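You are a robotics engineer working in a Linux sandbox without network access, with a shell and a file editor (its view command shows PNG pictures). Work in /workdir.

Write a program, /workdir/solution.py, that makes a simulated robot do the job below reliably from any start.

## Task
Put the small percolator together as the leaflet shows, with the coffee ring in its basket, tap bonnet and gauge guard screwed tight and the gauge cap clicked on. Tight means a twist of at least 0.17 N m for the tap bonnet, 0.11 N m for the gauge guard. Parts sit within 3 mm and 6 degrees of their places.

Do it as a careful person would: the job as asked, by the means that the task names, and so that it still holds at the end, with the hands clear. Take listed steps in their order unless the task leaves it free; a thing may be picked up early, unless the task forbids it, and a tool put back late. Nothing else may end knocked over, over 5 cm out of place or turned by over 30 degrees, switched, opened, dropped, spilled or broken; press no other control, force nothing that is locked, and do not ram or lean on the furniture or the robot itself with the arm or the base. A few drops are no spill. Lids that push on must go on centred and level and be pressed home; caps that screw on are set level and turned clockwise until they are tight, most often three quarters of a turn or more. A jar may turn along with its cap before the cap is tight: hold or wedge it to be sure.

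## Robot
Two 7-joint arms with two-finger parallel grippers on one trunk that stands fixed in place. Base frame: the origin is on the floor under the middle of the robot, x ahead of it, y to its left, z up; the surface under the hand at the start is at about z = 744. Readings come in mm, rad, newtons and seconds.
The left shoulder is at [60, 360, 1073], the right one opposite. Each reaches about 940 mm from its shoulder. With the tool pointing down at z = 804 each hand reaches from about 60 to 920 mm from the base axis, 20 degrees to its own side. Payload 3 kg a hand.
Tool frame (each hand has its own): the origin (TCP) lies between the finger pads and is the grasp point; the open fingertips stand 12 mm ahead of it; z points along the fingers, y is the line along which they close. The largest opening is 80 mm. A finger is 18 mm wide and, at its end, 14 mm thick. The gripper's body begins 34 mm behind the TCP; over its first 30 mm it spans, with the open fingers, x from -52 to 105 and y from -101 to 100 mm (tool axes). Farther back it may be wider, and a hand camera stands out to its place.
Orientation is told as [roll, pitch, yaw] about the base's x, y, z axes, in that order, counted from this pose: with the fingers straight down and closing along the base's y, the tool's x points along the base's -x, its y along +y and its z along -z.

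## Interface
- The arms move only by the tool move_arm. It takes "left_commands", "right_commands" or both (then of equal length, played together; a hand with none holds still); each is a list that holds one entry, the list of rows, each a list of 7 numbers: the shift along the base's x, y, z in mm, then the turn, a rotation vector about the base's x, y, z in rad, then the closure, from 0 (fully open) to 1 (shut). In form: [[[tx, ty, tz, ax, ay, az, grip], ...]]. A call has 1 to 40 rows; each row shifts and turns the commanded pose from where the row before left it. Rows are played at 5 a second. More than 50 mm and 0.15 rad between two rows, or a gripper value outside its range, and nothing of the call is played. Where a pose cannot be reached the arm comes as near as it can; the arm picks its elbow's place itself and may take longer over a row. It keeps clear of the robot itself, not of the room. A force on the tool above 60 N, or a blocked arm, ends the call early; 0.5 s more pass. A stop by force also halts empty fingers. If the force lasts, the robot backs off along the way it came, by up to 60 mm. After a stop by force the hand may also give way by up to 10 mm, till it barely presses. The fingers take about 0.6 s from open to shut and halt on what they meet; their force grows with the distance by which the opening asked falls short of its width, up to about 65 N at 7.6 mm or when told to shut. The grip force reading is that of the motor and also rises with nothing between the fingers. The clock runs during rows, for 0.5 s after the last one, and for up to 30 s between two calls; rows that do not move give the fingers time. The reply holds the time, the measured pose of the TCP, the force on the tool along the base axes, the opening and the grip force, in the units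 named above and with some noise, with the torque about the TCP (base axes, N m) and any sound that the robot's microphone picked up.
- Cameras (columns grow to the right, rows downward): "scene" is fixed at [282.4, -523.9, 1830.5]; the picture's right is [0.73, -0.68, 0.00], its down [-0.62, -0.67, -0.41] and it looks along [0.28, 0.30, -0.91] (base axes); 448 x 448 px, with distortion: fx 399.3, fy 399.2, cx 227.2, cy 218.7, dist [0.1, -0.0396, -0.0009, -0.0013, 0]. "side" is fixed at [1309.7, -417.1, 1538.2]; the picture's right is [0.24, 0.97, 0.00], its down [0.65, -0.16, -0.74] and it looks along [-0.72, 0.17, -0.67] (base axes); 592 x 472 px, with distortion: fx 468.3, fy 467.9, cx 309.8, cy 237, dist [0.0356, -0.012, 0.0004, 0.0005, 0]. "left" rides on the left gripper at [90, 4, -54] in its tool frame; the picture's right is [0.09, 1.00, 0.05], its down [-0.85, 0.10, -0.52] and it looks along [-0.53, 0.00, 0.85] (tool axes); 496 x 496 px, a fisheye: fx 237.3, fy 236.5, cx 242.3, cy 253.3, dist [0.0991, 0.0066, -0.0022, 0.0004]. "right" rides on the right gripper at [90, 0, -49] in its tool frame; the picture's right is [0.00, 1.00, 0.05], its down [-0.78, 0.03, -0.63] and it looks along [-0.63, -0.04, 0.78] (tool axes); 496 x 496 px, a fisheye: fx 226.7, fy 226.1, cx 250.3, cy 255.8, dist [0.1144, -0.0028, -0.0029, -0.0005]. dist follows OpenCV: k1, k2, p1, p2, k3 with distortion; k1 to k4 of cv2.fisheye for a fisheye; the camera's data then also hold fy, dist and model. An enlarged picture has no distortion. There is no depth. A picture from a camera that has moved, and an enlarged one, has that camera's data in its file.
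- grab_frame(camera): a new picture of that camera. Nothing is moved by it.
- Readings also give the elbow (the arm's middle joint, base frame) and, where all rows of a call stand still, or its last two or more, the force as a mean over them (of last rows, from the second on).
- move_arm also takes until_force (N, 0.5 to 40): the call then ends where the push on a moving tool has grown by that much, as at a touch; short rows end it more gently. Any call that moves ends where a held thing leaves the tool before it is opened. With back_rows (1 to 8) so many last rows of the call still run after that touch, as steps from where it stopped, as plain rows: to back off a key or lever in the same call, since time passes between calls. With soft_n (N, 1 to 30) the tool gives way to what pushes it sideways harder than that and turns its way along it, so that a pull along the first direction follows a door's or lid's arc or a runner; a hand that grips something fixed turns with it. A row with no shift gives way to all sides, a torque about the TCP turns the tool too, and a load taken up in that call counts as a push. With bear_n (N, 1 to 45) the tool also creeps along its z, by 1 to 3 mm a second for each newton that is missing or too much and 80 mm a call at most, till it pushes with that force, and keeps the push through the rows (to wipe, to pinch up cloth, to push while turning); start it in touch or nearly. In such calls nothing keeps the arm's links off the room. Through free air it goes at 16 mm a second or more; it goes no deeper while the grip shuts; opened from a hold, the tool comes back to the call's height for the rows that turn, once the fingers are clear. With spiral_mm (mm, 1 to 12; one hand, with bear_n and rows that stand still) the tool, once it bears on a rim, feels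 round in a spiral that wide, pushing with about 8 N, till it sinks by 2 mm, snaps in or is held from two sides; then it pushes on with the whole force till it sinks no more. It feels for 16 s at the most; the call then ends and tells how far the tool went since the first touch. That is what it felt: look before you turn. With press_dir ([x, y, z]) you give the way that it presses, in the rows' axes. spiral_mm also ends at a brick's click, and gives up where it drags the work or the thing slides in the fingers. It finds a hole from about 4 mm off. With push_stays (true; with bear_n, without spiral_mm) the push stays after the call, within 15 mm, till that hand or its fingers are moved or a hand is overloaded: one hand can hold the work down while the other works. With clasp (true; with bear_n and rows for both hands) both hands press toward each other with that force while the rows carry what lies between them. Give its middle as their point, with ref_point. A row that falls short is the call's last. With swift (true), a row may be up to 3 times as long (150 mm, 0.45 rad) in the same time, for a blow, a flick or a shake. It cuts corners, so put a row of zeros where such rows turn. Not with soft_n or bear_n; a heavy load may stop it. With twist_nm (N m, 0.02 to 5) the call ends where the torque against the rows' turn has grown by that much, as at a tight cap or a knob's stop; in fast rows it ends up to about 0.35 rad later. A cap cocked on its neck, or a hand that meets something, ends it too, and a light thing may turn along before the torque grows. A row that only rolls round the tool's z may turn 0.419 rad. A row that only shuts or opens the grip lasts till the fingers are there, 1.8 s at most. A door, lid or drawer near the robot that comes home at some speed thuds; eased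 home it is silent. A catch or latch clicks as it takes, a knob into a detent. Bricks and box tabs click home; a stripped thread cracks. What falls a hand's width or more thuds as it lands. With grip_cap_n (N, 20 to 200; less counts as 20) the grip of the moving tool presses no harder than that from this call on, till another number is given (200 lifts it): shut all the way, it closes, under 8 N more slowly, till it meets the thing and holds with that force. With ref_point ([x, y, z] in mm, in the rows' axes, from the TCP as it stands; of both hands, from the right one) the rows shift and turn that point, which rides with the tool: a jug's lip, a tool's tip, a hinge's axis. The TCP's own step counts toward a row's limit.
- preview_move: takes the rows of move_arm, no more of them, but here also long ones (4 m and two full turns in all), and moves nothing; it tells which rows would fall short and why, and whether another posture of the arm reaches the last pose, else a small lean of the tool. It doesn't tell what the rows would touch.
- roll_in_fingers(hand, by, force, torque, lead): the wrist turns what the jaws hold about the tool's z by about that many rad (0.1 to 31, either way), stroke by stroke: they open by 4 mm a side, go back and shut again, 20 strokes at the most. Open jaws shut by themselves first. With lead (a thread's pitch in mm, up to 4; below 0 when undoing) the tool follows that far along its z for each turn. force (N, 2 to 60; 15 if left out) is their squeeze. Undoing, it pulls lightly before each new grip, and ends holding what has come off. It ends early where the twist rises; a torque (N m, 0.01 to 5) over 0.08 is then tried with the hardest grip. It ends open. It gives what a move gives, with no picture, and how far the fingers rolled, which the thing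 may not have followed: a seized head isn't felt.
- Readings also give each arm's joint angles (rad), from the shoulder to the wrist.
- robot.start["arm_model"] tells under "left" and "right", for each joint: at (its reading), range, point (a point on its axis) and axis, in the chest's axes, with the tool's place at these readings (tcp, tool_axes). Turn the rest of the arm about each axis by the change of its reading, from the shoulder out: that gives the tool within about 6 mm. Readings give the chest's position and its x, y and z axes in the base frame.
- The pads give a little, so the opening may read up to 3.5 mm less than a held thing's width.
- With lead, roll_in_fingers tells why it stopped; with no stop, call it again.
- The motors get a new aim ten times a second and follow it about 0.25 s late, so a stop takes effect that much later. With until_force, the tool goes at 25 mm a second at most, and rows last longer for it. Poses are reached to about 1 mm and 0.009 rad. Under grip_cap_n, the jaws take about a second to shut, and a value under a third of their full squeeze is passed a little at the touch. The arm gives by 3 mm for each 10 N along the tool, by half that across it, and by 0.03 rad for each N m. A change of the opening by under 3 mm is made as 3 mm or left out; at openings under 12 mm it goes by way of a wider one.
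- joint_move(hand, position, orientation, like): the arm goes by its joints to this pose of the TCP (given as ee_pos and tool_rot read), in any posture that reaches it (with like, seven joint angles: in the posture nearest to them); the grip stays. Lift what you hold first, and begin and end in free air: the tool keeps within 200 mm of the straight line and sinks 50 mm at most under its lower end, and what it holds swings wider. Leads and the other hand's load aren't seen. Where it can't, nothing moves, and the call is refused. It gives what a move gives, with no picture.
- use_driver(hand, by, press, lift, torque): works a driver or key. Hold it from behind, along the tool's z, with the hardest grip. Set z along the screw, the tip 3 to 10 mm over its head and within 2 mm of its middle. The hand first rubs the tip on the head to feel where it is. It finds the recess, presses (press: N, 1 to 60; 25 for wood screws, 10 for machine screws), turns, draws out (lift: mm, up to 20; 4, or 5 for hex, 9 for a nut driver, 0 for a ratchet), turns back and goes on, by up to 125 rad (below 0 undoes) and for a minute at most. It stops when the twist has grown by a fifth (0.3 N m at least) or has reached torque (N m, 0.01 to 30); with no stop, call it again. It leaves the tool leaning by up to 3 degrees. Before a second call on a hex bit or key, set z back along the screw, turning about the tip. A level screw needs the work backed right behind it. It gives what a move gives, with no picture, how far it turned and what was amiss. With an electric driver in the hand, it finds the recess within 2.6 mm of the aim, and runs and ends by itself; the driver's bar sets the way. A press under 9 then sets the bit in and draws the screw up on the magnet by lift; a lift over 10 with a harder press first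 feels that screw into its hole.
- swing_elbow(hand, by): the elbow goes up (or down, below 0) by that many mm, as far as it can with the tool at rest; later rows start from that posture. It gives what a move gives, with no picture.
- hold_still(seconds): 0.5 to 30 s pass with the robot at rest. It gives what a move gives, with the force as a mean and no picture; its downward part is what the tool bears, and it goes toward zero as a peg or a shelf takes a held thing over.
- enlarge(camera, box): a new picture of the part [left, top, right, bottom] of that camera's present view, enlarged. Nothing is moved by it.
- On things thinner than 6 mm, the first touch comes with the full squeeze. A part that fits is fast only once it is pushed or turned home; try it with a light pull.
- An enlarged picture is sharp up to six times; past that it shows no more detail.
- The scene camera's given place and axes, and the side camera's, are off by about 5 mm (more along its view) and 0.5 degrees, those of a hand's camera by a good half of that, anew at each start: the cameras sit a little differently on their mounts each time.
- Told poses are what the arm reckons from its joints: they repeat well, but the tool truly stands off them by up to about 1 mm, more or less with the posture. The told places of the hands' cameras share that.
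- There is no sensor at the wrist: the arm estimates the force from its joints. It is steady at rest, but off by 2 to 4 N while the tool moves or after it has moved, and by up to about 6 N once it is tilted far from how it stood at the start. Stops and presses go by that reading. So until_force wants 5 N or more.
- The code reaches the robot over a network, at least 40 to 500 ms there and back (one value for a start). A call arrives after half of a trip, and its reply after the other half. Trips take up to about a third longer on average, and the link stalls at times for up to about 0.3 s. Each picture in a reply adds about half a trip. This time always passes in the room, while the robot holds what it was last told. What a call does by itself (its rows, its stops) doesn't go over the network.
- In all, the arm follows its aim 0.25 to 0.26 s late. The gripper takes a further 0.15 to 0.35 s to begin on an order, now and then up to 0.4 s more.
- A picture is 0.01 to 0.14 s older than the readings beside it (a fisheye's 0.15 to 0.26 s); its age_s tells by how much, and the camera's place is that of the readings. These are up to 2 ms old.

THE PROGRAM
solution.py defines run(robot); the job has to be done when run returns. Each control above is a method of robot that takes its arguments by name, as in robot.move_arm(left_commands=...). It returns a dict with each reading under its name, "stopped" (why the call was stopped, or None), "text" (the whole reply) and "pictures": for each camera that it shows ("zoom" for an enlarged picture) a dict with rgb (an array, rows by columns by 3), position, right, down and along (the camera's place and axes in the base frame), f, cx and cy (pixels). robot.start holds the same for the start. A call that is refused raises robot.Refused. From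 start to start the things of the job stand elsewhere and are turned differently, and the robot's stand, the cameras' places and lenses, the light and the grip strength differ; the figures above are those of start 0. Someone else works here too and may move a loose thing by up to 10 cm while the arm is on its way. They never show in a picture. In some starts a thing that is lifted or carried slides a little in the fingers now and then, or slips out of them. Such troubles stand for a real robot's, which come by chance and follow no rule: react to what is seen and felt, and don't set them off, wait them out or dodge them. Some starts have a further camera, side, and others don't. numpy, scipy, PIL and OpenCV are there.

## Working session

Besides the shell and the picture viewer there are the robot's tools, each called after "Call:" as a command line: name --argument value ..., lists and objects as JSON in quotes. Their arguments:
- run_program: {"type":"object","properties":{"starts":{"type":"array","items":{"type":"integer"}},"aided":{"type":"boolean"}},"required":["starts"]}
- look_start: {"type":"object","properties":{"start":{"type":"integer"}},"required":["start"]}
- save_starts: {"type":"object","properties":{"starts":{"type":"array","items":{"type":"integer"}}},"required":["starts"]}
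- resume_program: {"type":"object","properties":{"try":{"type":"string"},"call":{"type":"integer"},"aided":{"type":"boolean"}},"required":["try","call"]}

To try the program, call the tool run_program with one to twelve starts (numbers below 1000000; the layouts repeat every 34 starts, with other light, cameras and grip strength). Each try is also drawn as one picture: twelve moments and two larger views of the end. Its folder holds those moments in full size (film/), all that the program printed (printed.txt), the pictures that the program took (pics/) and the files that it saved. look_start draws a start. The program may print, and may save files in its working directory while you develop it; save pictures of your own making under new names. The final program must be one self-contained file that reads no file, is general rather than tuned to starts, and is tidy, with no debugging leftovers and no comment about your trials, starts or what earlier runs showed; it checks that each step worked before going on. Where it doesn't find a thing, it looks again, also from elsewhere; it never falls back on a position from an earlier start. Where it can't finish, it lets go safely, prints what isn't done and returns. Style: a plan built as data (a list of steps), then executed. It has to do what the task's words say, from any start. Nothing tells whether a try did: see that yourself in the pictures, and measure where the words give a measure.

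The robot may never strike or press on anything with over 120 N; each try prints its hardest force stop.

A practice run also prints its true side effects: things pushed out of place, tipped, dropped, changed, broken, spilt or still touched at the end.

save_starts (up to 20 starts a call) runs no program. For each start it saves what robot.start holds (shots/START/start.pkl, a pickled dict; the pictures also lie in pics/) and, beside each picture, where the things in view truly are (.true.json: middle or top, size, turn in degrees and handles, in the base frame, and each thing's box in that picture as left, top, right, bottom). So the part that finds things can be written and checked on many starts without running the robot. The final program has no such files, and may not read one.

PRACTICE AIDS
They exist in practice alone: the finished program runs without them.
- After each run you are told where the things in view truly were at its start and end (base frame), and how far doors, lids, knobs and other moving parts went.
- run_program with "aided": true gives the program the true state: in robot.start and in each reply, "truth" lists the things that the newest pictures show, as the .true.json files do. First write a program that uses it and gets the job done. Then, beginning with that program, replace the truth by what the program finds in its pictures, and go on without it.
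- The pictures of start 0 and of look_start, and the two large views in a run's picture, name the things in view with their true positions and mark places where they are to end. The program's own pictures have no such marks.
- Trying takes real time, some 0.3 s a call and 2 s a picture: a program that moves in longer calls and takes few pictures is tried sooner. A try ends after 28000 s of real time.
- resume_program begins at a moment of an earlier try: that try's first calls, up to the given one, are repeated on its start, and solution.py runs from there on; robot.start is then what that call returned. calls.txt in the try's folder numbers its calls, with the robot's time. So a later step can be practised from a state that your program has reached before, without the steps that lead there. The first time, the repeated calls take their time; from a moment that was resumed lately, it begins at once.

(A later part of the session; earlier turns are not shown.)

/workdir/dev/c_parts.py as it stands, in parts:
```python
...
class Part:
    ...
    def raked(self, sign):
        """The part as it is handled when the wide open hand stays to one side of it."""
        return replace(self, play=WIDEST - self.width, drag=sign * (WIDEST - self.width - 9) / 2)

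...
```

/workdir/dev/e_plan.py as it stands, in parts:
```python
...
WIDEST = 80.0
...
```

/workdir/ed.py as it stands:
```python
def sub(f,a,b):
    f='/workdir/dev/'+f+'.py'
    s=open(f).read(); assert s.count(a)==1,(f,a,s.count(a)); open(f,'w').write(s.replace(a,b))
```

```bash
cd /workdir && cat dev/c_parts.py && cat dev/h_planner.py
```

```text
@dataclass(frozen=True)
class Part:
    """How a part is handled. Heights are those of its foot over the pot's foot."""
    name: str
    tray: int            # the tray at which it is sought first
    width: float         # its width between the fingers
    bite: float          # how far over its foot the fingertips hold it
    seat: np.ndarray     # its axis in the pot's frame
    onto: str            # the thing on which it is centred
    entry: float         # where it meets that thing
    inside: float        # once it is this low, it has found its way in
    home: float          # where it ends
    drop: float = 2.0    # how far over its home it may be let go where the hand has no room
    thread: float = 0.0  # how far it sinks as it is screwed on
    push: bool = False   # it has to be pressed home
    click: bool = False  # and clicks then
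    soft: bool = False   # it is of rubber: the fingers press it flat, and it slides home when twisted
    tippy: bool = False  # it lies on its side as readily as it stands
    aside: float = 0.0   # how far off its axis it is held
    slack: float = 2.8   # how far off its place it can be found when it is in
    flats: int = 0       # how many flats its wall has
    play: float = 16.0   # by how much the fingers open wider to take it
    swivel: float = 0.0  # the angle between its axis and the pads
    drag: float = 0.0    # how far one finger pushes it along as they shut

    @property
    def shape(self):
        return SHAPES[self.name]

    @property
    def rest(self):
        return self.home + self.thread

    @property
    def endwise(self):
        """The part as it is handled when it lies and is taken by its two ends."""
        return replace(self, width=self.shape.height, bite=self.shape.height / 2 - 8, swivel=pi / 2, soft=False)

    def raked(self, sign):
        """The part as it is handled when the wide open hand stays to one side of it."""
        return replace(self, play=WIDEST - self.width, drag=sign * (WIDEST - self.width - 9) / 2)

    def skew(self, held):
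        """By how much the pads swing it as they shut, if it lies like this in the tool's frame."""
        return np.arcsin(held.axis[1].clip(-1, 1)) - np.sign(held.axis[1]) * self.swivel


PARTS = {part.name: part for part in (
    Part("pump stem", 0, 10, 135, AXIS, POT, 72, 64.5, 62, drop=10),
    Part("stem spring", 0, 17.7, 3, AXIS, "pump stem", 211.7, 200, 133, drop=62, play=11),
    Part("basket", 0, 18, 36, AXIS, "pump stem", 211.7, 185, 149.5, drop=30),
    Part("coffee ring", 1, 34.5, 3.6, AXIS, "basket", 211.7, 216, 151, drop=66, aside=31.7, slack=9.5, flats=12, play=13),
    Part("spreader plate", 0, 27, 6, AXIS, "basket", 211.7, 195, 192),
    Part("lid", 1, 32.6, 31, AXIS, POT, 223.2, 222.2, 217.5, push=True),
    Part("seat cup", 0, 8, 28, TAP, POT, 97.4, 95, 74, push=True, soft=True),
    Part("tap spring", 0, 14.8, 2.5, TAP, "seat cup", 111.8, 107, 90, drop=13, play=11),
    Part("bonnet", 0, 34.5, 11, TAP, POT, 111.8, 95.3, 89, thread=4.4, tippy=True),
    Part("gauge guard", 1, 21.7, 105, GAUGE, POT, 88.3, 87.9, 82.5, thread=4.5),
    Part("sight tube", 1, 13, 118, GAUGE, "gauge guard", 207.1, 110, 90.5, drop=12),
    Part("gauge cap", 1, 29.5, 7, GAUGE, "gauge guard", 217.1, 210.5, 199.5, push=True, click=True, slack=8))}


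# ---------------------------------------------------------------- choosing hands and stances

@dataclass(frozen=True)
class Move:
    hand: "Hand"
    part: Part
    take: Stance
    put: Stance
    held: Pose    # the part in the tool's frame
    direct: bool  # to the part's seat, and not to a spot from which it is taken anew

    @cached_property
    def cost(self):
        detour = min(3, self.hand.offset(self.take) / 8) + norm(self.take.p - self.hand.aim.p) / 800
        return self.take.cost + self.put.cost + 0.15 * abs(self.take.yaw - self.put.yaw) + detour

    @cached_property
    def end(self):
        return self.put.pose @ self.held


class Planner:
    def __init__(self, hands, scene):
        self.hands, self.scene, self.failed = hands, scene, []

    def wary(self, stance, cost=0.0):
        """The stance with this cost added, and more for each time that a like one has failed."""
        alike = sum(norm((stance.p - other.p)[:2]) < 90 and norm(wrap(stance.angles - other.angles)) < 0.45 for other in self.failed)
        return replace(stance, cost=stance.cost + cost + 5 * alike)

    def room(self, part):
        """The relief without the part and what lies within it on its seat."""
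        within = [name for name in self.scene.seated if PARTS[name].seat is part.seat
                  and (part.seat is not AXIS or name == part.onto) and not part.aside]
        return self.scene.relief(part.name, *within)

    def grips(self, hand, part, pose, relief, angles, rise, offset=0.0, skew=0.0):
        """The stances in which the part lies between the pads, `offset` off their middle."""
        R, (yaw, _, tilt) = attitude(angles), angles.T
        height = part.bite + 8.5 * np.cos(tilt) + 8.85 * np.abs(np.sin(tilt))
        if fallen(pose):
            height[:] = min(part.bite + 8, part.shape.height - 3)
        p = pose.p + height[:, None] * pose.axis + (part.aside + part.drag) * R[..., 1] - PAD * R[..., 2] + offset * level(yaw)
        fingers = finger_points(part.width, opening(part, skew))
        return rate(hand.chain, relief, p, angles, fingers, rise, self.scene.table + CLEAR)

    def snatches(self, hand, part, pose, relief, skew):
        """The stances in which a lying part can be taken anywhere along its length, and by so much aslant."""
        if not fallen(pose) or opening(part, skew - part.swivel) > WIDEST + 4:
            return []
        angles = lattice(heading(pose.axis) + np.unique([-skew, skew, pi - skew, pi + skew]), [0], TILTS)
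        bites = span(part.bite, 8, 15) if part.bite > 100 else [part.bite]
        return [self.wary(take) for bite in bites
                for take in self.grips(hand, replace(part, bite=bite), pose, relief, angles, 8, skew=skew - part.swivel)]

    def takes(self, hand, part, pose, relief, rolls=(0.0,)):
        """The stances in which the part can be taken.

        A ring needs room to turn, and falls straightest from fingers that slant so that the camera sees it from above.
        A spring needs enough of it between the pads."""
        if fallen(pose):
            return map(self.wary, self.grips(hand, part, pose, relief, lattice(heading(pose.axis) + vec(0, pi), rolls, TILTS), 8))
        if part.flats:
            angles = lattice(FINE_YAWS, [0], TILTS[np.abs(TILTS) < rad(40)])
            takes = self.grips(hand, part, pose, relief, angles, 1, -1.8 * np.sign(angles[:, 2:]))
            return [self.wary(take, np.interp(take.tilt, (-0.38, -0.26, -0.14, 0.14, 0.38), (0, 9, 14, 14, 10))) for take in takes
                    if sum(other.tilt == take.tilt and abs(other.yaw - take.yaw) < 0.3 for other in takes) == 7]
        angles = lattice(FINE_YAWS if any(rolls) else YAWS, rolls, TILTS)
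        if part.shape.size > 15:
            return map(self.wary, self.grips(hand, part, pose, relief, angles, 3))
        takes, axis = [], pose.out(along(AXIS, part.shape.height * UP, 0.1))
        for offset in (0, -4, 4):
            for take in self.grips(hand, part, pose, relief, angles, 9, offset):
                hold = part.shape.height * np.mean(np.abs(take.pose.into(axis) - PAD * UP).max(1) < 8.5)
                takes += [self.wary(take, abs(offset) / 2 + np.interp(hold, (2.8, 4.5, 6.5, 8), (16, 4, 0.7, 0)))] * bool(hold > 2.8)
        return takes

    def puts(self, hand, part, held, relief, spare=False):
        """The stances in which the held part is on its seat, or so near over it that it can be let go.

        A plan keeps some room to spare, since the part will not lie in the fingers quite as planned.
        A rubber part goes in best, and if it sticks only, while the other hand holds the pot."""
        roll, tilt = righting(held)
        if not -rad(80) < tilt < rad(55):
            return []
        angles = lattice(YAWS, [roll], [tilt])
        p = self.scene.seat(part, part.rest).p - apply(attitude(angles), held.p)
        top = p[:, 2] + (RIM if part.seat is AXIS else part.entry) + 25 - part.rest
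        fingers = finger_points(part.width, part.width + RELEASE)
        puts = rate(hand.chain, relief, p, angles, fingers, part.drop * (1 - 0.07 * spare), top, 4 + spare)
        puts = [self.wary(put, 7 * self.blind(hand, part, held, put, relief) + 2 / len(puts)) for put in puts]
        if part.soft and puts:
            holds, alone = self.holds(hand), 30 if self.scene.wedged(part) else 5
            puts = [put if holds([put]) else replace(put, cost=put.cost + alone) for put in puts]
        return puts

    def blind(self, hand, part, held, put, relief):
        """Whether the pot hides a seat beside it from the hand's camera."""
        mouth, sight = self.scene.seat(part, part.entry).p, put.pose.R @ (hand.bracket.p - held.p)
        return part.seat is not AXIS and relief.lack(along(mouth + 0.4 * sight, mouth + sight, 6), 14, 0) > 0

    def leeway(self, hand):
        """How far to either side the hand can turn the part that it holds on its seat."""
        turns = {round(wrap(put.yaw - hand.stance.yaw) / YAWS[1])
                 for put in self.puts(hand, hand.part, hand.held, self.room(hand.part))}
        return YAWS[1] * next((vec(low, low + 2) for low in (-1, 0, -2) if {low, low + 1, low + 2} <= turns), vec(-0.4, 0.4))

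    def holds(self, hand):
        """A function that tells the stances in which the other hand is over the lid's knob, well clear of those given."""
        chain, angles = self.hands[hand is self.hands[0]].chain, lattice(YAWS, [0], np.radians([-20, 0, 20, 35]))
        p = np.tile(self.scene.poses["lid"].out((SHAPES["lid"].height + 24) * UP), (len(angles), 1))
        holds = [self.wary(hold) for hold in rate(chain, self.scene.relief(), p, angles, finger_points(0, 0), 1, p[:, 2] + 60)]
        others = holds and bulk(chain, holds)

        def clear_of(stances):
            rooms = apart(others, bulk(hand.chain, stances)) if holds else []
            return sorted((replace(hold, cost=hold.cost - room / 12) for hold, room in zip(holds, rooms) if room > 50),
                          key=lambda hold: hold.cost)
        return clear_of

    def fingertip(self, part, shift):
        """A hand, and its stance with one fingertip on a ring in the pot halfway through sliding it by this shift.

        It reaches that deep only wide open and rolled, with one end of its body in the pot."""
        relief, choices = self.scene.relief(part.name), []
        top = vec(*self.scene.poses[part.name].p[:2], self.scene.seat(part, part.home + part.shape.height).p[2])
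        grid = lattice(FINE_YAWS, np.radians([-19, -17, -15, 15, 17, 19]), np.radians([-8, -4, 0, 4]), [30, 34, 38, 42])
        tips = apply(attitude(grid[:, :3]), 12.5 * UP - np.sign(grid[:, 1:2]) * vec(0, WIDEST / 2 + 14, 0))
        p = top + shift / 2 - grid[:, 3:] * unit(shift) - tips
        for hand in self.hands:
            stances = rate(hand.chain, relief, p, grid[:, :3], finger_points(WIDEST, WIDEST), 0, p[:, 2] + PEEP, 4)
            choices += [(hand, self.wary(stance, hand.offset(stance) / 300)) for stance in stances]
        if not choices:
            raise OutOfReach(f"no finger can reach the {part.name}")
        return min(choices, key=lambda choice: choice[1].cost)

    def rests(self, hand, part, held, relief, spots):
        """The stances in which the held part stands on one of the spots, or else lies on it, or else touches it."""
        roll, tilt = (0, 0) if part.swivel else righting(held)
        for lean in [0] + [sign * rad(lean) for lean, _ in part.shape.lying[:1] for sign in (1, -1)] + [-tilt]:
            angles = np.tile(lattice(YAWS, [roll], [wrap(tilt + lean)]), (len(spots), 1))
            R = attitude(angles)
            p = np.repeat(spots, len(YAWS), 0) - apply(R, held.out(part.shape.middle)) * (1, 1, 0)
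            p -= (held.out(part.shape.cloud) @ R[0, 2]).min() * UP
            fingers = finger_points(part.width, part.width + part.play)
            stances = rate(hand.chain, relief, p, angles, fingers, 12 if lean == -tilt else 3, p[:, 2] + 80)
            if stances:
                return stances
        return []

    def fits(self, hand, stance):
        """Whether the hand, with what it holds, can take this stance."""
        load = load_of(hand.part, hand.held)
        return bool(rate(hand.chain, self.scene.relief(), stance.p[None], stance.angles[None], load, 0, stance.p[2]))

    def options(self, part, pose, direct, takes):
        """Moves that take the part from this pose in one of these ways: the best for each way to end, upright ends first."""
        relief, room, moves, tries = self.scene.relief(part.name), self.room(part), [], {}
        spots = None if direct else self.scene.free_spots(part)
        for hand in self.hands:
            groups = {}
            for take in takes(hand, part, pose, room if self.scene.at_seat(part, pose) else relief):
                held = pinched(part, take.pose, pose)
                groups.setdefault((*np.rint(20 * held.axis), *np.rint(held.p / 3)), []).append((take, held))
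            for group in groups.values():
                held = group[0][1]
                puts = self.puts(hand, part, held, room, True) if direct else self.rests(hand, part, held, relief, spots)
                moves += [Move(hand, part, take, put, held, direct) for take, held in group[:5] for put in puts]
        for move in sorted(moves, key=lambda move: (fallen(move.end), move.cost)):
            end = move.end
            kind = (*np.rint(end.out(part.shape.middle)[:2] / 50), *np.rint(1.2 * end.axis), direct and move.take.tilt)
            if tries.setdefault(kind, 0) < 6:
                over = move.put.shifted((self.scene.seat(part, part.entry + HOVER).p[2] - end.p[2] if direct else 30) * UP)
                way = route(move.hand.chain, relief, move.take.shifted(30 * UP), over, load_of(part, move.held))
                tries[kind] += 6 if way else 1
                yield from [move] if way else []

    def stands_up(self, part, pose):
        """Whether a part that lies like this can be stood up in one move."""
        relief, spots = self.scene.relief(part.name), self.scene.free_spots(part)
        return any(not fallen(rest.pose @ take.pose.inverse() @ pose)
                   for hand in self.hands for take in self.takes(hand, part, pose, relief) if abs(take.tilt) > rad(20)
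                   for rest in self.rests(hand, part, take.pose.inverse() @ pose, relief, spots)[:1])

    def move(self, part):
        """The best move to the part's seat, or to a spot from which that is much easier."""
        pose = self.scene.poses[part.name]
        plans = [(move.cost, move) for move in islice(self.options(part, pose, True, self.takes), 1)]
        ways = [(part, partial(self.takes, rolls=np.radians(rolls))) for rolls in ROLLS]
        ways += [(part.endwise if skew > 60 else part, partial(self.snatches, skew=rad(skew))) for skew in SKEWS]
        for taken, takes in ways:
            easy = plans and (plans[0][0] < 15 or self.scene.wedged(part))
            relays = list(islice(self.options(taken, pose, False, takes), 0 if easy else 28 if fallen(pose) else 6))
            plans += [(move.cost + onward.cost + 4, move)
                      for move in relays for onward in islice(self.options(part, move.end, True, self.takes), 1)]
            if plans:
                return min(plans, key=lambda plan: plan[0])[1]
            for move in relays:
                if fallen(move.end) and self.stands_up(part, move.end):
                    return move
        return None

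    def sweep(self, part, firm, hold):
        """The hand, its first stance and the angle for strokes that screw the part on.

        Light strokes are as long as can be; firm ones are short, and may have to leave room to hold the pot."""
        pose, room, step, runs = self.scene.seat(part, part.home), self.room(part), FINE_YAWS[1], []
        for hand in self.hands:
            for tilt in TILTS[np.abs(TILTS) < rad(31)]:
                run = []
                stances = map(self.wary, self.grips(hand, part, pose, room, lattice(FINE_YAWS, [0], [tilt]), 0.5))
                for stance in sorted(stances, key=lambda stance: stance.yaw):
                    run = [stance] + (run[:3 if firm else 24] if run and stance.yaw - run[0].yaw < 1.5 * step else [])
                    cost = 1.5 * np.mean([one.cost for one in run]) + hand.offset(stance) / 150 - len(run)
                    runs += [(cost, hand, run)] * (len(run) > 3)
        if not runs:
            raise Trouble(f"no hand has room to turn the {part.name}")
        runs.sort(key=lambda choice: choice[0])
        holds = {hand: self.holds(hand) for hand in self.hands if hold}
        hand, run = next(((hand, run) for cost, hand, run in runs if hold and cost < runs[0][0] + 8 and holds[hand](run[::3])),
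                         runs[0][1:])
        return hand, run[0], run[0].yaw - run[-1].yaw

    def lookout(self, point, height, tried=()):
        """A hand and a stance at this height from which it sees the point, away from the eyes tried."""
        relief, choices = self.scene.relief(), []
        grid = lattice(YAWS, [0], np.radians([0, -15]), np.radians([0, 15, 28, 40]))
        angles, slant = grid[:, :3], UP - np.tan(grid[:, 3:]) * level(grid[:, 0])
        for hand in (hand for hand in self.hands if not hand.part):
            bracket = attitude(angles) @ hand.bracket.p
            p = point + (self.scene.table + height + bracket[:, 2:] - point[2]) * slant - bracket
            for stance in rate(hand.chain, relief, p, angles, finger_points(0, WIDEST), 0, p[:, 2]):
                eye = stance.pose.out(hand.bracket.p)
                cost = (stance.cost + 2.5 * norm((eye - point)[:2]) / (eye - point)[2] + norm(stance.p - hand.aim.p) / 300
                        + 0.5 * abs(stance.yaw - hand.chain.unwrap(hand.aim.p, hand.stance.yaw))
                        + 6 * sum(max(0, 1 - norm((eye - other)[:2]) / 220) for other in tried))
                choices.append((cost, hand, stance))
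        if not choices:
            raise OutOfReach("no hand can look there")
        return min(choices, key=lambda choice: choice[0])[1:]
```

```bash
cd /workdir && sed -n 1,330p dev/j_job.py
```

```text
# ---------------------------------------------------------------- the job

THREAD = rad(1050)  # so far the bonnet and the guard turn freely
NUDGE = rad(7)      # by so much they are turned at a time once they go stiffly
STIFF = 0.12        # which they do from this twist on, in N m
DRAG = 0.14         # from this twist on the pot may turn along
PIVOT = 10 * UP     # about this point of it the seat cup can lean in the tap


class Job(Scout):
    def __init__(self, robot):
        super().__init__(robot)
        self.turned = dict.fromkeys(PARTS, 0.0)

    def approach(self, part):
        """Brings a hand right over the part, looking on the way; tells the move that it is to make."""
        scene, ready, sought = self.scene, None, set()
        self.unwind()
        for attempt in range(8):
            if part.name not in scene.poses and not self.find(part.name, scene.last[part.name], SHOVE + 60):
                raise DeadEnd(f"the {part.name} was not found")
            move = self.planner.move(part)
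            if not move and scene.at_seat(part, scene.poses[part.name]):
                raise DeadEnd(f"the {part.name} does not sit right and cannot be reached")
            if not move:
                scene.forget(part.name)
                raise Trouble(f"neither hand can bring the {part.name} to its place")
            hand, take = move.hand, move.take
            D.log(" plan", hand.side, "direct" if move.direct else "RELAY" + " ENDWISE" * bool(move.part.swivel), np.degrees(take.angles).round(), np.degrees(move.put.angles).round(), move.cost)  #D
            if hand is ready and hand.offset(take) < 10:
                return move
            ready, planned = None, scene.cloud(part.name).mean(0)
            low = max(scene.cloud(part.name)[:, 2].max() + 32, scene.table + 80, take.p[2] + 35)
            pose = scene.poses[part.name]
            gap = opening(move.part, fallen(pose) * move.part.skew(take.pose.inverse() @ pose))
            if abs(hand.gap - gap) > 2:
                hand.open(gap)
            for height in [scene.table + CLEAR] * int(low < scene.table + CLEAR - 30) + [low]:
                self.travel(hand, take.shifted((height - take.p[2]) * UP))
                if not self.review(hand, take.p, sought):
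                    break
            else:
                hand.first_view = hand.zoom(scene.cloud(part.name))
                if not scene.refine(part.name, [hand.first_view], 4, FAINT):
                    scene.forget(part.name)
                    continue
                ready, shift = hand, scene.cloud(part.name).mean(0) - planned
                if attempt > 1 and norm(shift) < 2:
                    return replace(move, take=take.shifted(shift))
        raise Trouble(f"no hand got over the {part.name}")

    def square_up(self, hand, part, middle):
        """Turns the open hand round a ring till it faces a flat of its wall, where the fingers shut farthest.

        Held at a corner, the ring jams on the inner finger and falls askew."""
        within, yaws, gaps = hand.aim.shifted(-middle), vec(-3, -1, 1, 3) * pi / 4 / part.flats, []
        for yaw in yaws:
            hand.go(upright(middle, yaw) @ within)
            hand.shut(GRIP)
            gaps.append(hand.gap)
            hand.open(part.width + RELEASE + 2)
        hand.go(upright(middle, np.angle(-np.exp(1j * part.flats * yaws) @ gaps) / part.flats) @ within)
        hand.zoom(middle + circle(50, 0)); D.log("  FACING", (D.T.get("coffee filter ring", {}).get("yaw", np.nan) - np.degrees(hand.stance.yaw)) % 30 - 15, gaps)  #D

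    def take(self, move):
        """Goes down and grips the part; tells where it was seen just before."""
        hand, part, scene, pose = move.hand, move.part, self.scene, self.scene.poses[move.part.name]
        above = move.take.shifted((hand.aim.p[2] - move.take.p[2] - 8) * UP).pose
        hand.play(line(hand.aim, above, 5) + line(above, move.take.pose, 5), until_force=TOUCH)
        if hand.pose.p[2] > move.take.p[2] + 5:
            raise Trouble(f"the hand met something over the {part.name}")
        things, views = scene.things(part.name), [hand.first_view, hand.zoom(scene.cloud(part.name))]
        fit = Fitting(part.shape, pose, views, (1.5, 1.5, 1.5) + (0.03 * fallen(pose),) * 3, things).solve(2.5)
        D.fit("at", part.name, fit, pose, views[1].tool)  #D
        if scene.fit(part.name, fit.pose, views[1:], 1).match < FAINT:
            scene.forget(part.name)
            raise Trouble(f"the {part.name} was not where the hand came down")
        grasp = pose.into(move.take.pose.out(PAD * UP))[2] * UP
        miss = (move.take.p - hand.pose.p + fit.pose.out(grasp) - pose.out(grasp)) * (1, 1, 0)
        if norm(miss) > 1.5:
            hand.shift(miss, 2, until_force=TOUCH)
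        if part.flats:
            self.square_up(hand, part, fit.pose.p)
        hand.shut(GRIP)
        hand.part, hand.held = part, pinched(part, hand.pose, fit.pose)
        scene.forget(part.name)
        D.log("  shut gap", hand.gap, "miss", miss)  #D
        try:
            hand.feel() if scene.at_seat(part, pose) else hand.refit(things, 0.5)
        except Trouble:
            self.let_go(hand)
            raise
        return fit.pose

    def let_go(self, hand):
        """Opens the fingers and draws them up clear of the part; if it clings to one, they go back and open wider."""
        scene, part, pose, low = self.scene, hand.part, hand.pose @ hand.held, hand.pose
        hand.part = None
        scene.note(part.name, pose)
        clear = max(scene.cloud(part.name)[:, 2].max() + 32, low.p[2] + 25)
        for play in (RELEASE, 22, 38):
            if play > RELEASE:
                hand.go(low, 3, until_force=TOUCH)
            hand.open(part.width + play)
            hand.shift((clear - hand.aim.p[2]) * UP, 12)
            if not hand.trails(part, pose, scene.things(part.name)):
                return

    def set_down(self, hand, planned=None):
        """Sets the held part on a free spot, as near as may be to the planned stance."""
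        part, scene = hand.part, self.scene
        spots = scene.free_spots(part)
        for height in (45, 30):
            stances = self.planner.rests(hand, part, hand.held, scene.relief(), spots)
            if not stances:
                raise Trouble(f"there is no free spot for the {part.name}")
            planned = min(stances, key=lambda stance: stance.cost + (planned is not None and stance.distance(planned)))
            self.travel(hand, planned.shifted(height * UP))
            with suppress(Trouble):
                hand.refit(scene.things(), 1.5)
        hand.play(line(hand.aim, planned.shifted(5 * UP).pose, 5)
                  + line(planned.shifted(5 * UP).pose, planned.shifted(-1.5 * UP).pose, 1.3), until_force=TOUCH)
        self.let_go(hand)

    def fit_pot(self, part, views, reaches, pinned=False):
        """Finds the pot anew, most exactly at the part's seat, or if pinned just how it is turned about that.

        Tells False if it is missing from these views."""
        scene, fit = self.scene, best_of([])
        guess = scene.poses[POT].shifted((scene.table - scene.poses[POT].p[2]) / 2 * UP)
        for reach in reaches:
            doubt = (0.3, 0.3, 0.5, 0, 0, 0.01 * reach) if pinned else (0.7 * reach, 0.7 * reach, 1.0, 0, 0, 0.005 * reach)
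            fit = Fitting(SHAPES[POT], guess, views, doubt, scene.things(POT), scene.seat(part, part.entry)).solve(reach)
            D.fit("pot", POT, fit, scene.poses[POT], views[-1].tool, part.seat + part.entry * UP)  #D
            near = norm(fit.pose.out(part.seat) - guess.out(part.seat)) < 2.5
            if fit.match > (FAINT if near else 0.42) and (near or fit.sight > 0.1):
                scene.note(POT, fit.pose)
                return True
        return fit.sight < 0.1

    def mouth(self, part, views):
        """Where the part enters what it goes onto."""
        scene = self.scene
        if part.onto == POT:
            return scene.seat(part, part.entry).p
        onto, pose = PARTS[part.onto], scene.poses[part.onto]
        doubt = (2, 2, 0.8, 0.004, 0.004, 0) if onto.thread else (0.6, 0.6, 0.8, 0.012, 0.012, 0)
        fit = Fitting(onto.shape, pose, views, doubt, scene.things(onto.name), pose).solve(4)
        D.fit("onto", onto.name, fit, pose, views[-1].tool, (part.entry - onto.home) * UP)  #D
        if fit.match > FAINT:
            scene.note_with_pot(onto.name, fit.pose) if onto.thread else scene.note(onto.name, fit.pose)
        elif onto.thread:
            raise PotGone(f"the {onto.name} is not where it was")
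        return scene.poses[onto.name].out((part.entry - onto.home) * UP)

    def hover(self, hand):
        """The stance in which the held part hangs over its seat, and how far it can go down from there."""
        part = hand.part
        puts = self.planner.puts(hand, part, hand.held, self.planner.room(part))
        for put in sorted(puts, key=lambda put: put.cost + min(2, hand.offset(put) / 20) + hand.offset(put) / 900):
            depth = self.scene.seat(part, part.entry + HOVER).p[2] - (put.pose @ hand.held).p[2]
            hover = put.shifted(depth * UP)
            if hand.offset(hover) < 10 or self.way(hand, hand.stance, hover):
                return hover, depth
        raise Trouble(f"the {part.name} cannot reach its place as it lies in the fingers")

    def line_up(self, hand):
        """Holds the part over its seat and looks at both; tells where it enters and how low its foot can go."""
        part, scene, wide = hand.part, self.scene, hand.part.shape.radius > 40
        hover, _ = self.hover(hand)
        steps = [(part.shape.radius + 8) * level(hover.yaw + swing) for swing in (0, 0.6, -0.6, 1.2, -1.2) if wide]
        asides = [hover.shifted(step + 42 * UP) for step in steps]
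        self.travel(hand, next((aside for aside in asides if self.planner.fits(hand, aside)), hover.shifted(42 * UP)))
        around = scene.seat(part, part.entry).out(np.r_[circle(24, 0), circle(24, -40)])
        hand.refit(scene.things(), 1.2)
        views = [hand.past_part(view) for view in (hand.frame(), hand.zoom(around, 60 * wide + 5))]
        if not self.fit_pot(part, views, (4, 10, 25)):
            raise PotGone("the pot is not where it was")
        hover, depth = self.hover(hand)
        self.travel(hand, hover)
        near = hand.zoom(np.r_[around, (hand.pose @ hand.held).out(part.shape.cloud)], 20 * wide + 4)
        hand.refit(scene.things(), 0.8, near)
        views = views[not wide:] + [hand.past_part(near)]
        self.fit_pot(part, views, (2,))
        mouth = self.mouth(part, views)
        return mouth, mouth[2] + HOVER - depth

    def lower(self, hand, mouth, floor):
        """Lowers the held part upright through the mouth; tells the height of its foot in the pot."""
        part, scene = hand.part, self.scene
        base = mouth[2] - part.entry
        floor += np.interp(floor - base - part.rest, (0.4, 0.6, 8), (-2.5, 0, 1))
        R = attitude(vec(hand.stance.yaw, *righting(hand.held)))
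        centre = scene.seat(part, 0).p if part.onto == "pump stem" else mouth
        heights = [mouth[2] + HOVER] * 2
        while heights[-1] > floor:
            slow = heights[-1] > mouth[2] - 22 or heights[-1] < max(floor, base + part.inside * part.push) + 12
            heights.append(max(floor, heights[-1] - (1.5 if slow else 5)))
        shares = np.interp(heights, (mouth[2] - 45, mouth[2] - 15), (1, 0))
        poses = [Pose(vec(*(mouth + share * (centre - mouth))[:2], height) - R @ hand.held.p, R)
                 for share, height in zip(shares, heights)]
        if not hand.play(line(hand.aim, poses[0], 3) + poses[1:], until_force=TOUCH):
            hand.ease(poses[-1])
        D.log("  lowered to", (hand.pose @ hand.held).p[2] - base, "floor", floor - base, "off", ((hand.pose @ hand.held).p - mouth)[:2], "F", hand.reading("ft_force"))  #D
        hand.refit(scene.things(), 0.6)
        D.truly(part)  #D
        return (hand.pose @ hand.held).p[2] - base

    def twist_in(self, hand):
        """Works the held part home by turning it to and fro; a straight push would tip the pot."""
        part, foot, (low, high) = hand.part, (hand.pose @ hand.held).p, self.planner.leeway(hand)
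        depth, within = foot[2] - self.scene.seat(part, part.home - 3).p[2], hand.aim.shifted(-foot)
        yaws = np.r_[span(0, high, 0.135), span(high, low, 0.135), span(low, 0, 0.135)][1:]
        count = ceil(depth / (4.4 * (high - low))) * len(yaws)
        hand.play([upright(foot - depth * min(1, k / count) * UP, yaws[k % len(yaws)]) @ within
                   for k in range(count + len(yaws))], until_force=13)
        D.log("  twisted", (hand.pose @ hand.held).out(32 * UP), "to", (hand.pose @ hand.held).p[2] - self.scene.poses[POT].p[2], "F", hand.reading("ft_force"), "gap", hand.gap); hand.zoom((hand.pose @ hand.held).out(part.shape.cloud), 20); D.truly(part)  #D

    def press(self, hand):
        """Presses the held part, harder as long as it is not home, till it sinks no more."""
        part, force, before = hand.part, 18, np.inf
        for _ in range(7):
            hand.bear(force, grip_cap_n=2.4 * force)
            short = (hand.pose @ hand.held).p[2] - self.scene.seat(part, part.home).p[2]
            D.log("  pressed", force, "short", short, "F", hand.reading("ft_force"), "gap", hand.gap)  #D
            if short < 2.5 and before - short < 0.8:
                break
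            before, force = short, min(force + 9 * (short > 0.5 or force < 20), 51)
        hand.bear(5)
        D.log("  eased short", (hand.pose @ hand.held).p[2] - self.scene.seat(part, part.home).p[2], "F", hand.reading("ft_force"))  #D

    def press_top(self, hand, part):
        """Presses on a part's top with the shut fingertips, harder and harder unless it clicks; in a grip it would slide."""
        top, R = self.scene.poses[part.name].out(part.shape.height * UP), hand.aim.R
        tip = R @ vec(np.clip(-80 * R[2, 0], -8.8, 8.8), 0, 12)
        hand.open(0)
        over = Pose(top - tip + 8 * UP, R)
        hand.play(line(hand.aim, over, 5) + line(over, over.shifted(-15 * UP), 1.3), until_force=TOUCH)
        for force in (18, 32, 45) + (51,) * part.click:
            hand.bear(force)
            D.log("  pressed", force, "short", *(hand.pose.p + tip - self.scene.seat(part, part.home + part.shape.height).p)[[2, 0, 1]].round(1).tolist(), "F", hand.reading("ft_force"))  #D
            if hand.clicked:
                break
        hand.bear(5)
        hand.shift(22 * UP, 8)
        hand.open(part.width + RELEASE)

    @contextmanager
    def pot_held(self, hand, poses):
        """Has the other hand hold the pot down by the lid's knob while this one takes these poses; tells whether it does."""
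        other, way, held = self.other(hand), None, False
        try:
            with suppress(Trouble):
                for hold in self.planner.holds(hand)([*map(stance_of, poses)])[:6]:
                    self.park(other)
                    way = self.way(other, other.stance, hold)
                    if way and apart(bulk(other.chain, way), bulk(hand.chain, [hand.stance])).min() > 40:
                        D.log("  HOLD", other.side, np.degrees(hold.angles), apart(bulk(other.chain, way), bulk(hand.chain, [hand.stance])).min())  #D
                        other.open(0)
                        other.follow(way)
                        other.shift(-18 * UP, 1.3, until_force=TOUCH)
                        other.bear(36, push_stays=True)
                        D.log("  holds", other.pose.p - hold.p, other.reading("ft_force"))  #D
                        held = other.reading("ft_force")[2] > 25
                        break
            yield held
        finally:
            if way:
                other.shift(50 * UP, 5)
                self.park(other)

    def seat(self, hand, seen=None):
        """Lets go of a part that has found its way in, and brings it home if it takes a push.

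        A rubber part that was seen to lean is righted first."""
        part, pose = hand.part, hand.pose @ hand.held
        if part.soft:
            with self.pot_held(hand, [hand.aim]) as held:
                hand.shut(FIRM_GRIP)
                if seen:
                    hand.go(Pose(seen.out(PIVOT), turn(np.cross(pose.axis, UP))) @ hand.aim.shifted(-pose.out(PIVOT)), 0.7)
                self.press(hand) if held else self.twist_in(hand)
        self.let_go(hand)
        if part.push and not part.soft:
            self.press_top(hand, part)

    def insert(self, hand):
        part = hand.part
        for peck in ((0, 0), (-1.1, 0), (1.1, 0), (0, -0.9), (0, 0.9), (-2.2, 0), (2.2, 0)):
            mouth, floor = self.line_up(hand)
            height = self.lower(hand, upright(mouth, hand.stance.yaw).out(vec(*peck, 0)), floor)
            if height < part.inside:
                return self.seat(hand)
            D.log("  BLOCKED", height)  #D
            hand.shift((part.entry + HOVER - height) * UP, 6)
        raise Trouble(f"the {part.name} did not go in")

    def inspect(self, hand, part, height):
        """Looks from where the hand is, and in doubt from higher up, whether the part sits at this height."""
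        scene, shape, views = self.scene, part.shape, []
        doubt = (3 if part.slack > 3 else 0.6,) * 2 + (0.6 if part.flats else 2.5,)
        for rise in (0, 45):
            if rise:
                hand.shift(rise * UP)
            cloud = scene.seat(part, height).out(np.r_[shape.cloud, circle(22, -40), circle(22, part.entry - height)])
            views += [hand.zoom(cloud)] + ([hand.frame()] if part.seat is AXIS else [])
            scene.note(part.name, scene.seat(part, height))
            if part.onto != "gauge guard":
                self.fit_pot(part, views, (2,))
            seat = scene.seat(part, height)
            fit = best_of(Fitting(shape, seat @ upright(lift * UP, 2 * pi * k / shape.spins), views,
                                  doubt + (0.015, 0.015, 0.4 * (shape.spins > 1)), scene.things(part.name)).solve(4)
                          for lift in span(0, (part.entry - height) * bool(rise), 9) for k in range(shape.spins))
            off = seat.into(fit.pose.out(shape.middle)) - shape.middle
            off[2] = max(off[2], off[2] / 3)  # a part cannot sink below its seat
            D.fit("inspect", part.name, fit, seat); D.log("  off", off, np.degrees(fit.pose.lean)); D.truly(part)  #D
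            if fit.match > (FAINT if rise else 0.42) and norm(off) < (part.slack if rise else 2.8) and fit.pose.lean < rad(5.5):
                scene.note(part.name, fit.pose)
                return True
        if fit.match > SEEN:
            scene.note(part.name, fit.pose)
        else:
            scene.forget(part.name)
        return False

    def recover(self):
        """Gets both hands empty and up into free air."""
        for hand in self.hands:
            if part := hand.part:
                self.scene.last[part.name] = hand.pose.p
```

```bash
cd /workdir && sed -n 330,600p dev/j_job.py; cat mk.sh
```

```text
                self.scene.last[part.name] = hand.pose.p
                hand.play([hand.aim] * 3)
                if hand.gap < EMPTY:
                    hand.part = None
                elif self.scene.depth(part, hand.pose @ hand.held) < part.inside:
                    self.let_go(hand)
            if hand.aim.p[2] < self.scene.table + HIGH - 40:
                hand.shift(40 * UP, 10)
            if hand.part:
                self.set_down(hand)

    def back_off(self):
        """Leaves the stances in which something went wrong, and shuns them from now on."""
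        self.planner.failed += [hand.stance for hand in self.hands]
        with suppress(Trouble):
            self.recover()
        self.unwind()

    def fit(self, name):
        """Takes a part to its seat, trying anew till it is seen to sit there."""
        part, scene, reason, tries = PARTS[name], self.scene, "it did not sit right", 0
        self.planner.failed.clear()
        for hand in self.hands:
            hand.clicked = False
        for _ in range(10):
            try:
                self.recover() if any(hand.part for hand in self.hands) else None
                move = self.approach(part)
                hand, wedged = move.hand, scene.wedged(part)
                seen = self.take(move)
                if wedged:
                    hand.clicked |= part.click and hand.tug()
                    self.seat(hand, seen)
                else:
                    hand.follow([hand.stance.shifted(height * UP) for height in (4, 10, 18, 30)])
                    if not move.direct:
                        self.set_down(hand, move.put)
                        continue
                    self.insert(hand)
                tries += 1
                if self.inspect(hand, part, part.rest) and (
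                        any(hand.clicked for hand in self.hands) if part.click
                        else not part.push or tries > 2 or scene.depth(part) < part.home + 1.8):
                    return scene.seated.append(name)
                D.log("  NOT SEATED")  #D
            except DeadEnd:
                raise
            except Trouble as trouble:
                reason = trouble
                D.log("  TROUBLE", trouble)  #D
                self.back_off()
                if isinstance(trouble, PotGone):
                    self.find_pot([], SHOVE)
        raise DeadEnd(reason)

    def stray(self, hand, part):
        """Looks for the shift that would bring a part to the middle of what it lies in."""
        scene, onto = self.scene, PARTS[part.onto]
        views = [hand.zoom(scene.cloud(onto.name))]
        under = Fitting(onto.shape, scene.poses[onto.name], views, (1.5, 1.5, 1, 0.005, 0.005, 0), scene.things(onto.name)).solve(3)
        guess = Pose(vec(*scene.poses[part.name].p[:2], under.pose.p[2] + part.home - onto.home))
        fit = Fitting(part.shape, guess, views, (3, 3, 0.2, 0.003, 0.003, 0), scene.things(part.name)).solve(7)
        D.fit("stray", part.name, fit, guess); D.log("  STRAY", (under.pose.p - fit.pose.p)[:2], under.match, *(D.T.get(TRUE[n], {}).get("centre") for n in (onto.name, part.name)))  #D
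        if min(under.match, fit.match) < FAINT or fit.sight < 0.5:
            raise Trouble(f"the {part.name} is not seen in the {onto.name}")
        scene.note(part.name, fit.pose)
        return (under.pose.p - fit.pose.p) * (1, 1, 0)

    def brush(self, part, shift):
        """Strokes a fingertip over a ring, lower and lower till it comes along and lies in the middle; tells the hand."""
        (hand, stance), height = self.planner.fingertip(part, shift), 0.5
        hand.open(WIDEST)
        self.travel(hand, stance.shifted(PEEP * UP))
        for _ in range(10):
            start, end = (stance.shifted(sign * (shift + unit(shift)) / 2 + height * UP).pose for sign in (-1, 1))
            over = start.shifted(4 * UP)
            stopped = hand.play(line(hand.aim, over, 5) + line(over, start, 1.3) + [start] + line(start, end, 1), until_force=TOUCH)
            D.log("  brushed", height, hand.pose.p - end.p, hand.reading("ft_force"))  #D
            hand.shift(PEEP * UP, 8)
            before, shift = shift, self.stray(hand, part)
            if norm(shift) < 1.4:
                break
            height += 1 if stopped else -0.8 * (norm(before - shift) < 1)
        return hand

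    def slide(self, name):
        """Looks whether a ring has fallen into the middle, and slides it there if not."""
        part, place, tried = PARTS[name], self.scene.poses[name].p, []
        hand = min(self.hands, key=lambda hand: norm(hand.aim.p - place))
        for limit in (1.9, 2.1, 2.6, 3.0):
            try:
                shift = self.stray(hand or self.visit(place, HIGH, tried), part)
                if norm(shift) < limit:
                    return
                hand = self.brush(part, shift)
            except Trouble:
                hand = None
                self.back_off()
        print(f"Not quite done: the {name} is not seen to lie in the middle.")

    def plumb(self, name):
        """Looks from above whether a part that can lean in its seat stands straight, and straightens it if not."""
        part, scene, tried = PARTS[name], self.scene, []
        for limit in np.radians([3, 4, 5, 5.5]):
            try:
                views = [self.visit(scene.poses[name].p, CLEAR + 50, tried).zoom(scene.cloud(name), 12)]
            except Trouble:
                self.back_off()
                continue
            self.fit_pot(part, views, (3,))
            seat = scene.seat(part, part.home)
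            fit = Fitting(part.shape, seat, views, (0.2, 0.2, 0.4, 0.06, 0.06, 0), scene.things(name), seat.shifted(PIVOT)).solve(4)
            D.fit("plumb", name, fit, seat); D.truly(part)  #D
            if fit.match > FAINT:
                scene.note(name, fit.pose)
                if fit.pose.lean < limit:
                    return
                with suppress(Trouble):
                    move = self.approach(part)
                    self.seat(move.hand, self.take(move))
                self.recover()
                scene.note(name, seat)
                tried.clear()
        print(f"Not quite done: the {name} is not seen to stand straight.")

    def centre(self, hand, part, views, swung=False):
        """Looks where a part on its thread stands now; the pot has gone with it, and may have swung round it."""
        scene, pose, spins = self.scene, self.scene.poses[part.name], part.shape.spins
        views.append(hand.zoom(scene.cloud(part.name)))
        fit = best_of(Fitting(part.shape, upright(pose.p, 2 * pi * k / spins), views[-2:], (2, 2, 1, 0, 0, 0.3 * (spins > 1)),
                              scene.things(part.name)).solve(4) for k in range(spins))
        D.fit("centre", part.name, fit, pose, hand.pose, part.bite * UP); D.truly(part)  #D
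        if fit.match < FAINT:
            raise Trouble(f"the {part.name} is not seen on its thread")
        scene.note_with_pot(part.name, fit.pose)
        if swung or norm((fit.pose.p - pose.p)[:2]) > 1.2:
            self.fit_pot(part, [hand.frame()], (12,), pinned=True)
            scene.note(part.name, fit.pose)

    @contextmanager
    def engaged(self, part, firm=False, hold=False):
        """Has an open hand round a part on its thread; tells the hand, its pose by the angle turned, and the greatest angle."""
        scene, views, clear = self.scene, [], (part.shape.height - part.bite + 25) * UP
        self.unwind()
        hand, stance, sweep = self.planner.sweep(part, firm, hold)
        within = scene.seat(part, part.home).inverse() @ stance.pose

        def arc(angle):
            return Pose(scene.poses[part.name].p, scene.poses[POT].R) @ upright(AXIS, -angle) @ within

        hand.open(part.width + part.play - 2)
        self.travel(hand, stance_of(arc(0).shifted(clear)))
        self.centre(hand, part, views, firm)
        hand.go(arc(0), 5, until_force=TOUCH)
        if hand.pose.p[2] > arc(0).p[2] + 5:
            raise Trouble(f"the hand did not get down round the {part.name}")
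        self.centre(hand, part, views, firm)
        yield hand, arc, sweep
        hand.shift(clear, 12)
        self.centre(hand, part, [], True)

    def stroke(self, hand, part, poses, grip):
        """Grips a part, turns it through the poses and lets go; tells the twist that it bore, and the push aside."""
        hand.shut(grip, poses[1:] + poses[-1:] * 2)
        twist, push, gripped = hand.reading("ft_torque"), hand.reading("ft_force"), hand.gap > part.width - 5
        hand.open(part.width + part.play - 2)
        self.turned[part.name] += gripped * norm(rotvec(poses[-1].R @ poses[0].R.T))
        D.log("  stroke", round(np.degrees(norm(rotvec(poses[-1].R @ poses[0].R.T)))), "grip", grip, "F", push - hand.reading("ft_force"), "T", twist[2], "twist", gripped * (twist - hand.reading("ft_torque"))[2])  #D
        return gripped * (twist - hand.reading("ft_torque"))[2], norm((push - hand.reading("ft_force"))[:2])

    def run_down(self, part):
        """Turns a part by long and light strokes till its thread is nearly used up, or till it goes stiffly."""
        with self.engaged(part) as (hand, arc, sweep):
            stiff = 0
            for count in range(ceil(THREAD / sweep) + 12):
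                angle = NUDGE if stiff else min(sweep, THREAD - self.turned[part.name])
                twist, push = self.stroke(hand, part, [*map(arc, span(0, angle, 0.14))], LIGHT_GRIP)
                stiff, look, views = (stiff + 1) * (twist > STIFF), count % 3 == 0 or push > 3, []
                if stiff > 2 or self.turned[part.name] > THREAD - NUDGE:
                    break
                if look:
                    self.centre(hand, part, views)
                hand.play(line(hand.aim, arc(angle), 5) + [*map(arc, span(angle, 0, 0.145)[1:])])
                if look:
                    self.centre(hand, part, views)
                    hand.go(arc(0))

    def tighten(self, part, twist):
        """Turns a part by short and firm strokes, with the pot held where it might turn along too soon; tells the hand.

        It is tight once it has twice borne well over this twist, or has borne that and dragged the pot round."""
        scene, squeeze, felt, hold = self.scene, 620, [0.0], twist > DRAG
        with (self.engaged(part, True, hold) as (hand, arc, sweep),
              self.pot_held(hand, [arc(0), arc(sweep)]) if hold else nullcontext() as held):
            pot = scene.poses[POT]
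            for _ in range(20 + ceil(max(0, THREAD - self.turned[part.name]) / sweep)):
                angle = NUDGE if felt[-1] > STIFF else sweep
                felt.append(self.stroke(hand, part, [*map(arc, span(0, angle, 0.05))], squeeze / part.width)[0])
                self.centre(hand, part, [], not held)
                swung = heading(pot.R[:, 0] @ scene.poses[POT].R) > rad(4)
                if sorted(felt)[-2] > twist + 0.1 or felt[-1] > twist + 0.35 or swung and max(felt) > twist:
                    return hand
                if norm(scene.poses[POT].p - pot.p) > 22:
                    break
                squeeze = min(squeeze + 110 * (0.1 < felt[-1] < twist + 0.13 or len(felt) > 5), 1150)
                hand.play(line(hand.aim, arc(angle), 5) + [*map(arc, span(angle, 0, 0.145)[1:])])
            print(f"Not quite done: the {part.name} was not felt to be tight.")
        return hand

    def screw(self, name, twist):
        """Screws a part tight, and makes sure that it sits at its place then."""
        part, reason = PARTS[name], "it did not screw down"
        self.planner.failed.clear()
        for _ in range(4):
            try:
                if self.turned[name] < THREAD - NUDGE:
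                    self.run_down(part)
                if self.inspect(self.tighten(part, twist), part, part.home):
                    return
            except Trouble as trouble:
                reason = trouble
                D.log("  TROUBLE", trouble)  #D
                self.back_off()
            self.scene.note(name, self.scene.seat(part, np.interp(self.turned[name], (0, THREAD), (part.rest, part.home))))
            with suppress(Trouble):
                self.find_pot([], 40)
        raise DeadEnd(reason)

    def withdraw(self):
        """Lets go safely and takes both hands clear."""
        with suppress(Trouble):
            self.recover()
        for hand in self.hands:
            with suppress(Trouble):
                self.park(hand)


PLAN = [
    ("survey",),
    ("fit", "pump stem"),
    ("fit", "stem spring"),
    ("fit", "basket"),
    ("fit", "coffee ring"),
    ("slide", "coffee ring"),
    ("fit", "spreader plate"),
    ("fit", "lid"),
    ("fit", "seat cup"),
    ("plumb", "seat cup"),
    ("fit", "tap spring"),
    ("fit", "bonnet"),
    ("screw", "bonnet", 0.17),
    ("fit", "gauge guard"),
    ("screw", "gauge guard", 0.11),
    ("fit", "sight tube"),
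    ("fit", "gauge cap"),
]


def run(robot):
    robot = D.wrap(robot)  #D
    job = Job(robot)
    for index, (action, *details) in enumerate(PLAN):
        try:
            D.log("STEP", action, *details); D.dump(job, PLAN[index])  #D
            getattr(job, action)(*details)
        except Trouble as trouble:
            print(f"Stopped: {trouble}. Not done: " + ", ".join(" ".join(step[:2]) for step in PLAN[index:]))
            break
    job.withdraw()
cd /workdir/dev
F="a_geom.py b_kin.py c_shapes.py c_things.py c_parts.py d_vision.py d_hand.py e_plan.py g_scene.py h_planner.py f_arm.py i_scout.py j_job.py"
if [ "$1" = final ]; then cat $F | grep -v '#D$' > ../solution.py; else cat $F z_debug.py "$@" > ../solution.py; fi
python -c "import ast;ast.parse(open('../solution.py').read())" && wc -l ../solution.py; python -m pyflakes ../solution.py 2>/dev/null | head
```

```bash
cd /workdir && python3 - <<'E'
from ed import sub
sub('c_parts','''    drag: float = 0.0    # how far one finger pushes it along as they shut
''','')
sub('c_parts','''    def raked(self, sign):
        """The part as it is handled when the wide open hand stays to one side of it."""
        return replace(self, play=WIDEST - self.width, drag=sign * (WIDEST - self.width - 9) / 2)

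''','')
sub('h_planner','(part.aside + part.drag)','part.aside')
E
sh mk.sh
```

```text
2539 ../solution.py
```

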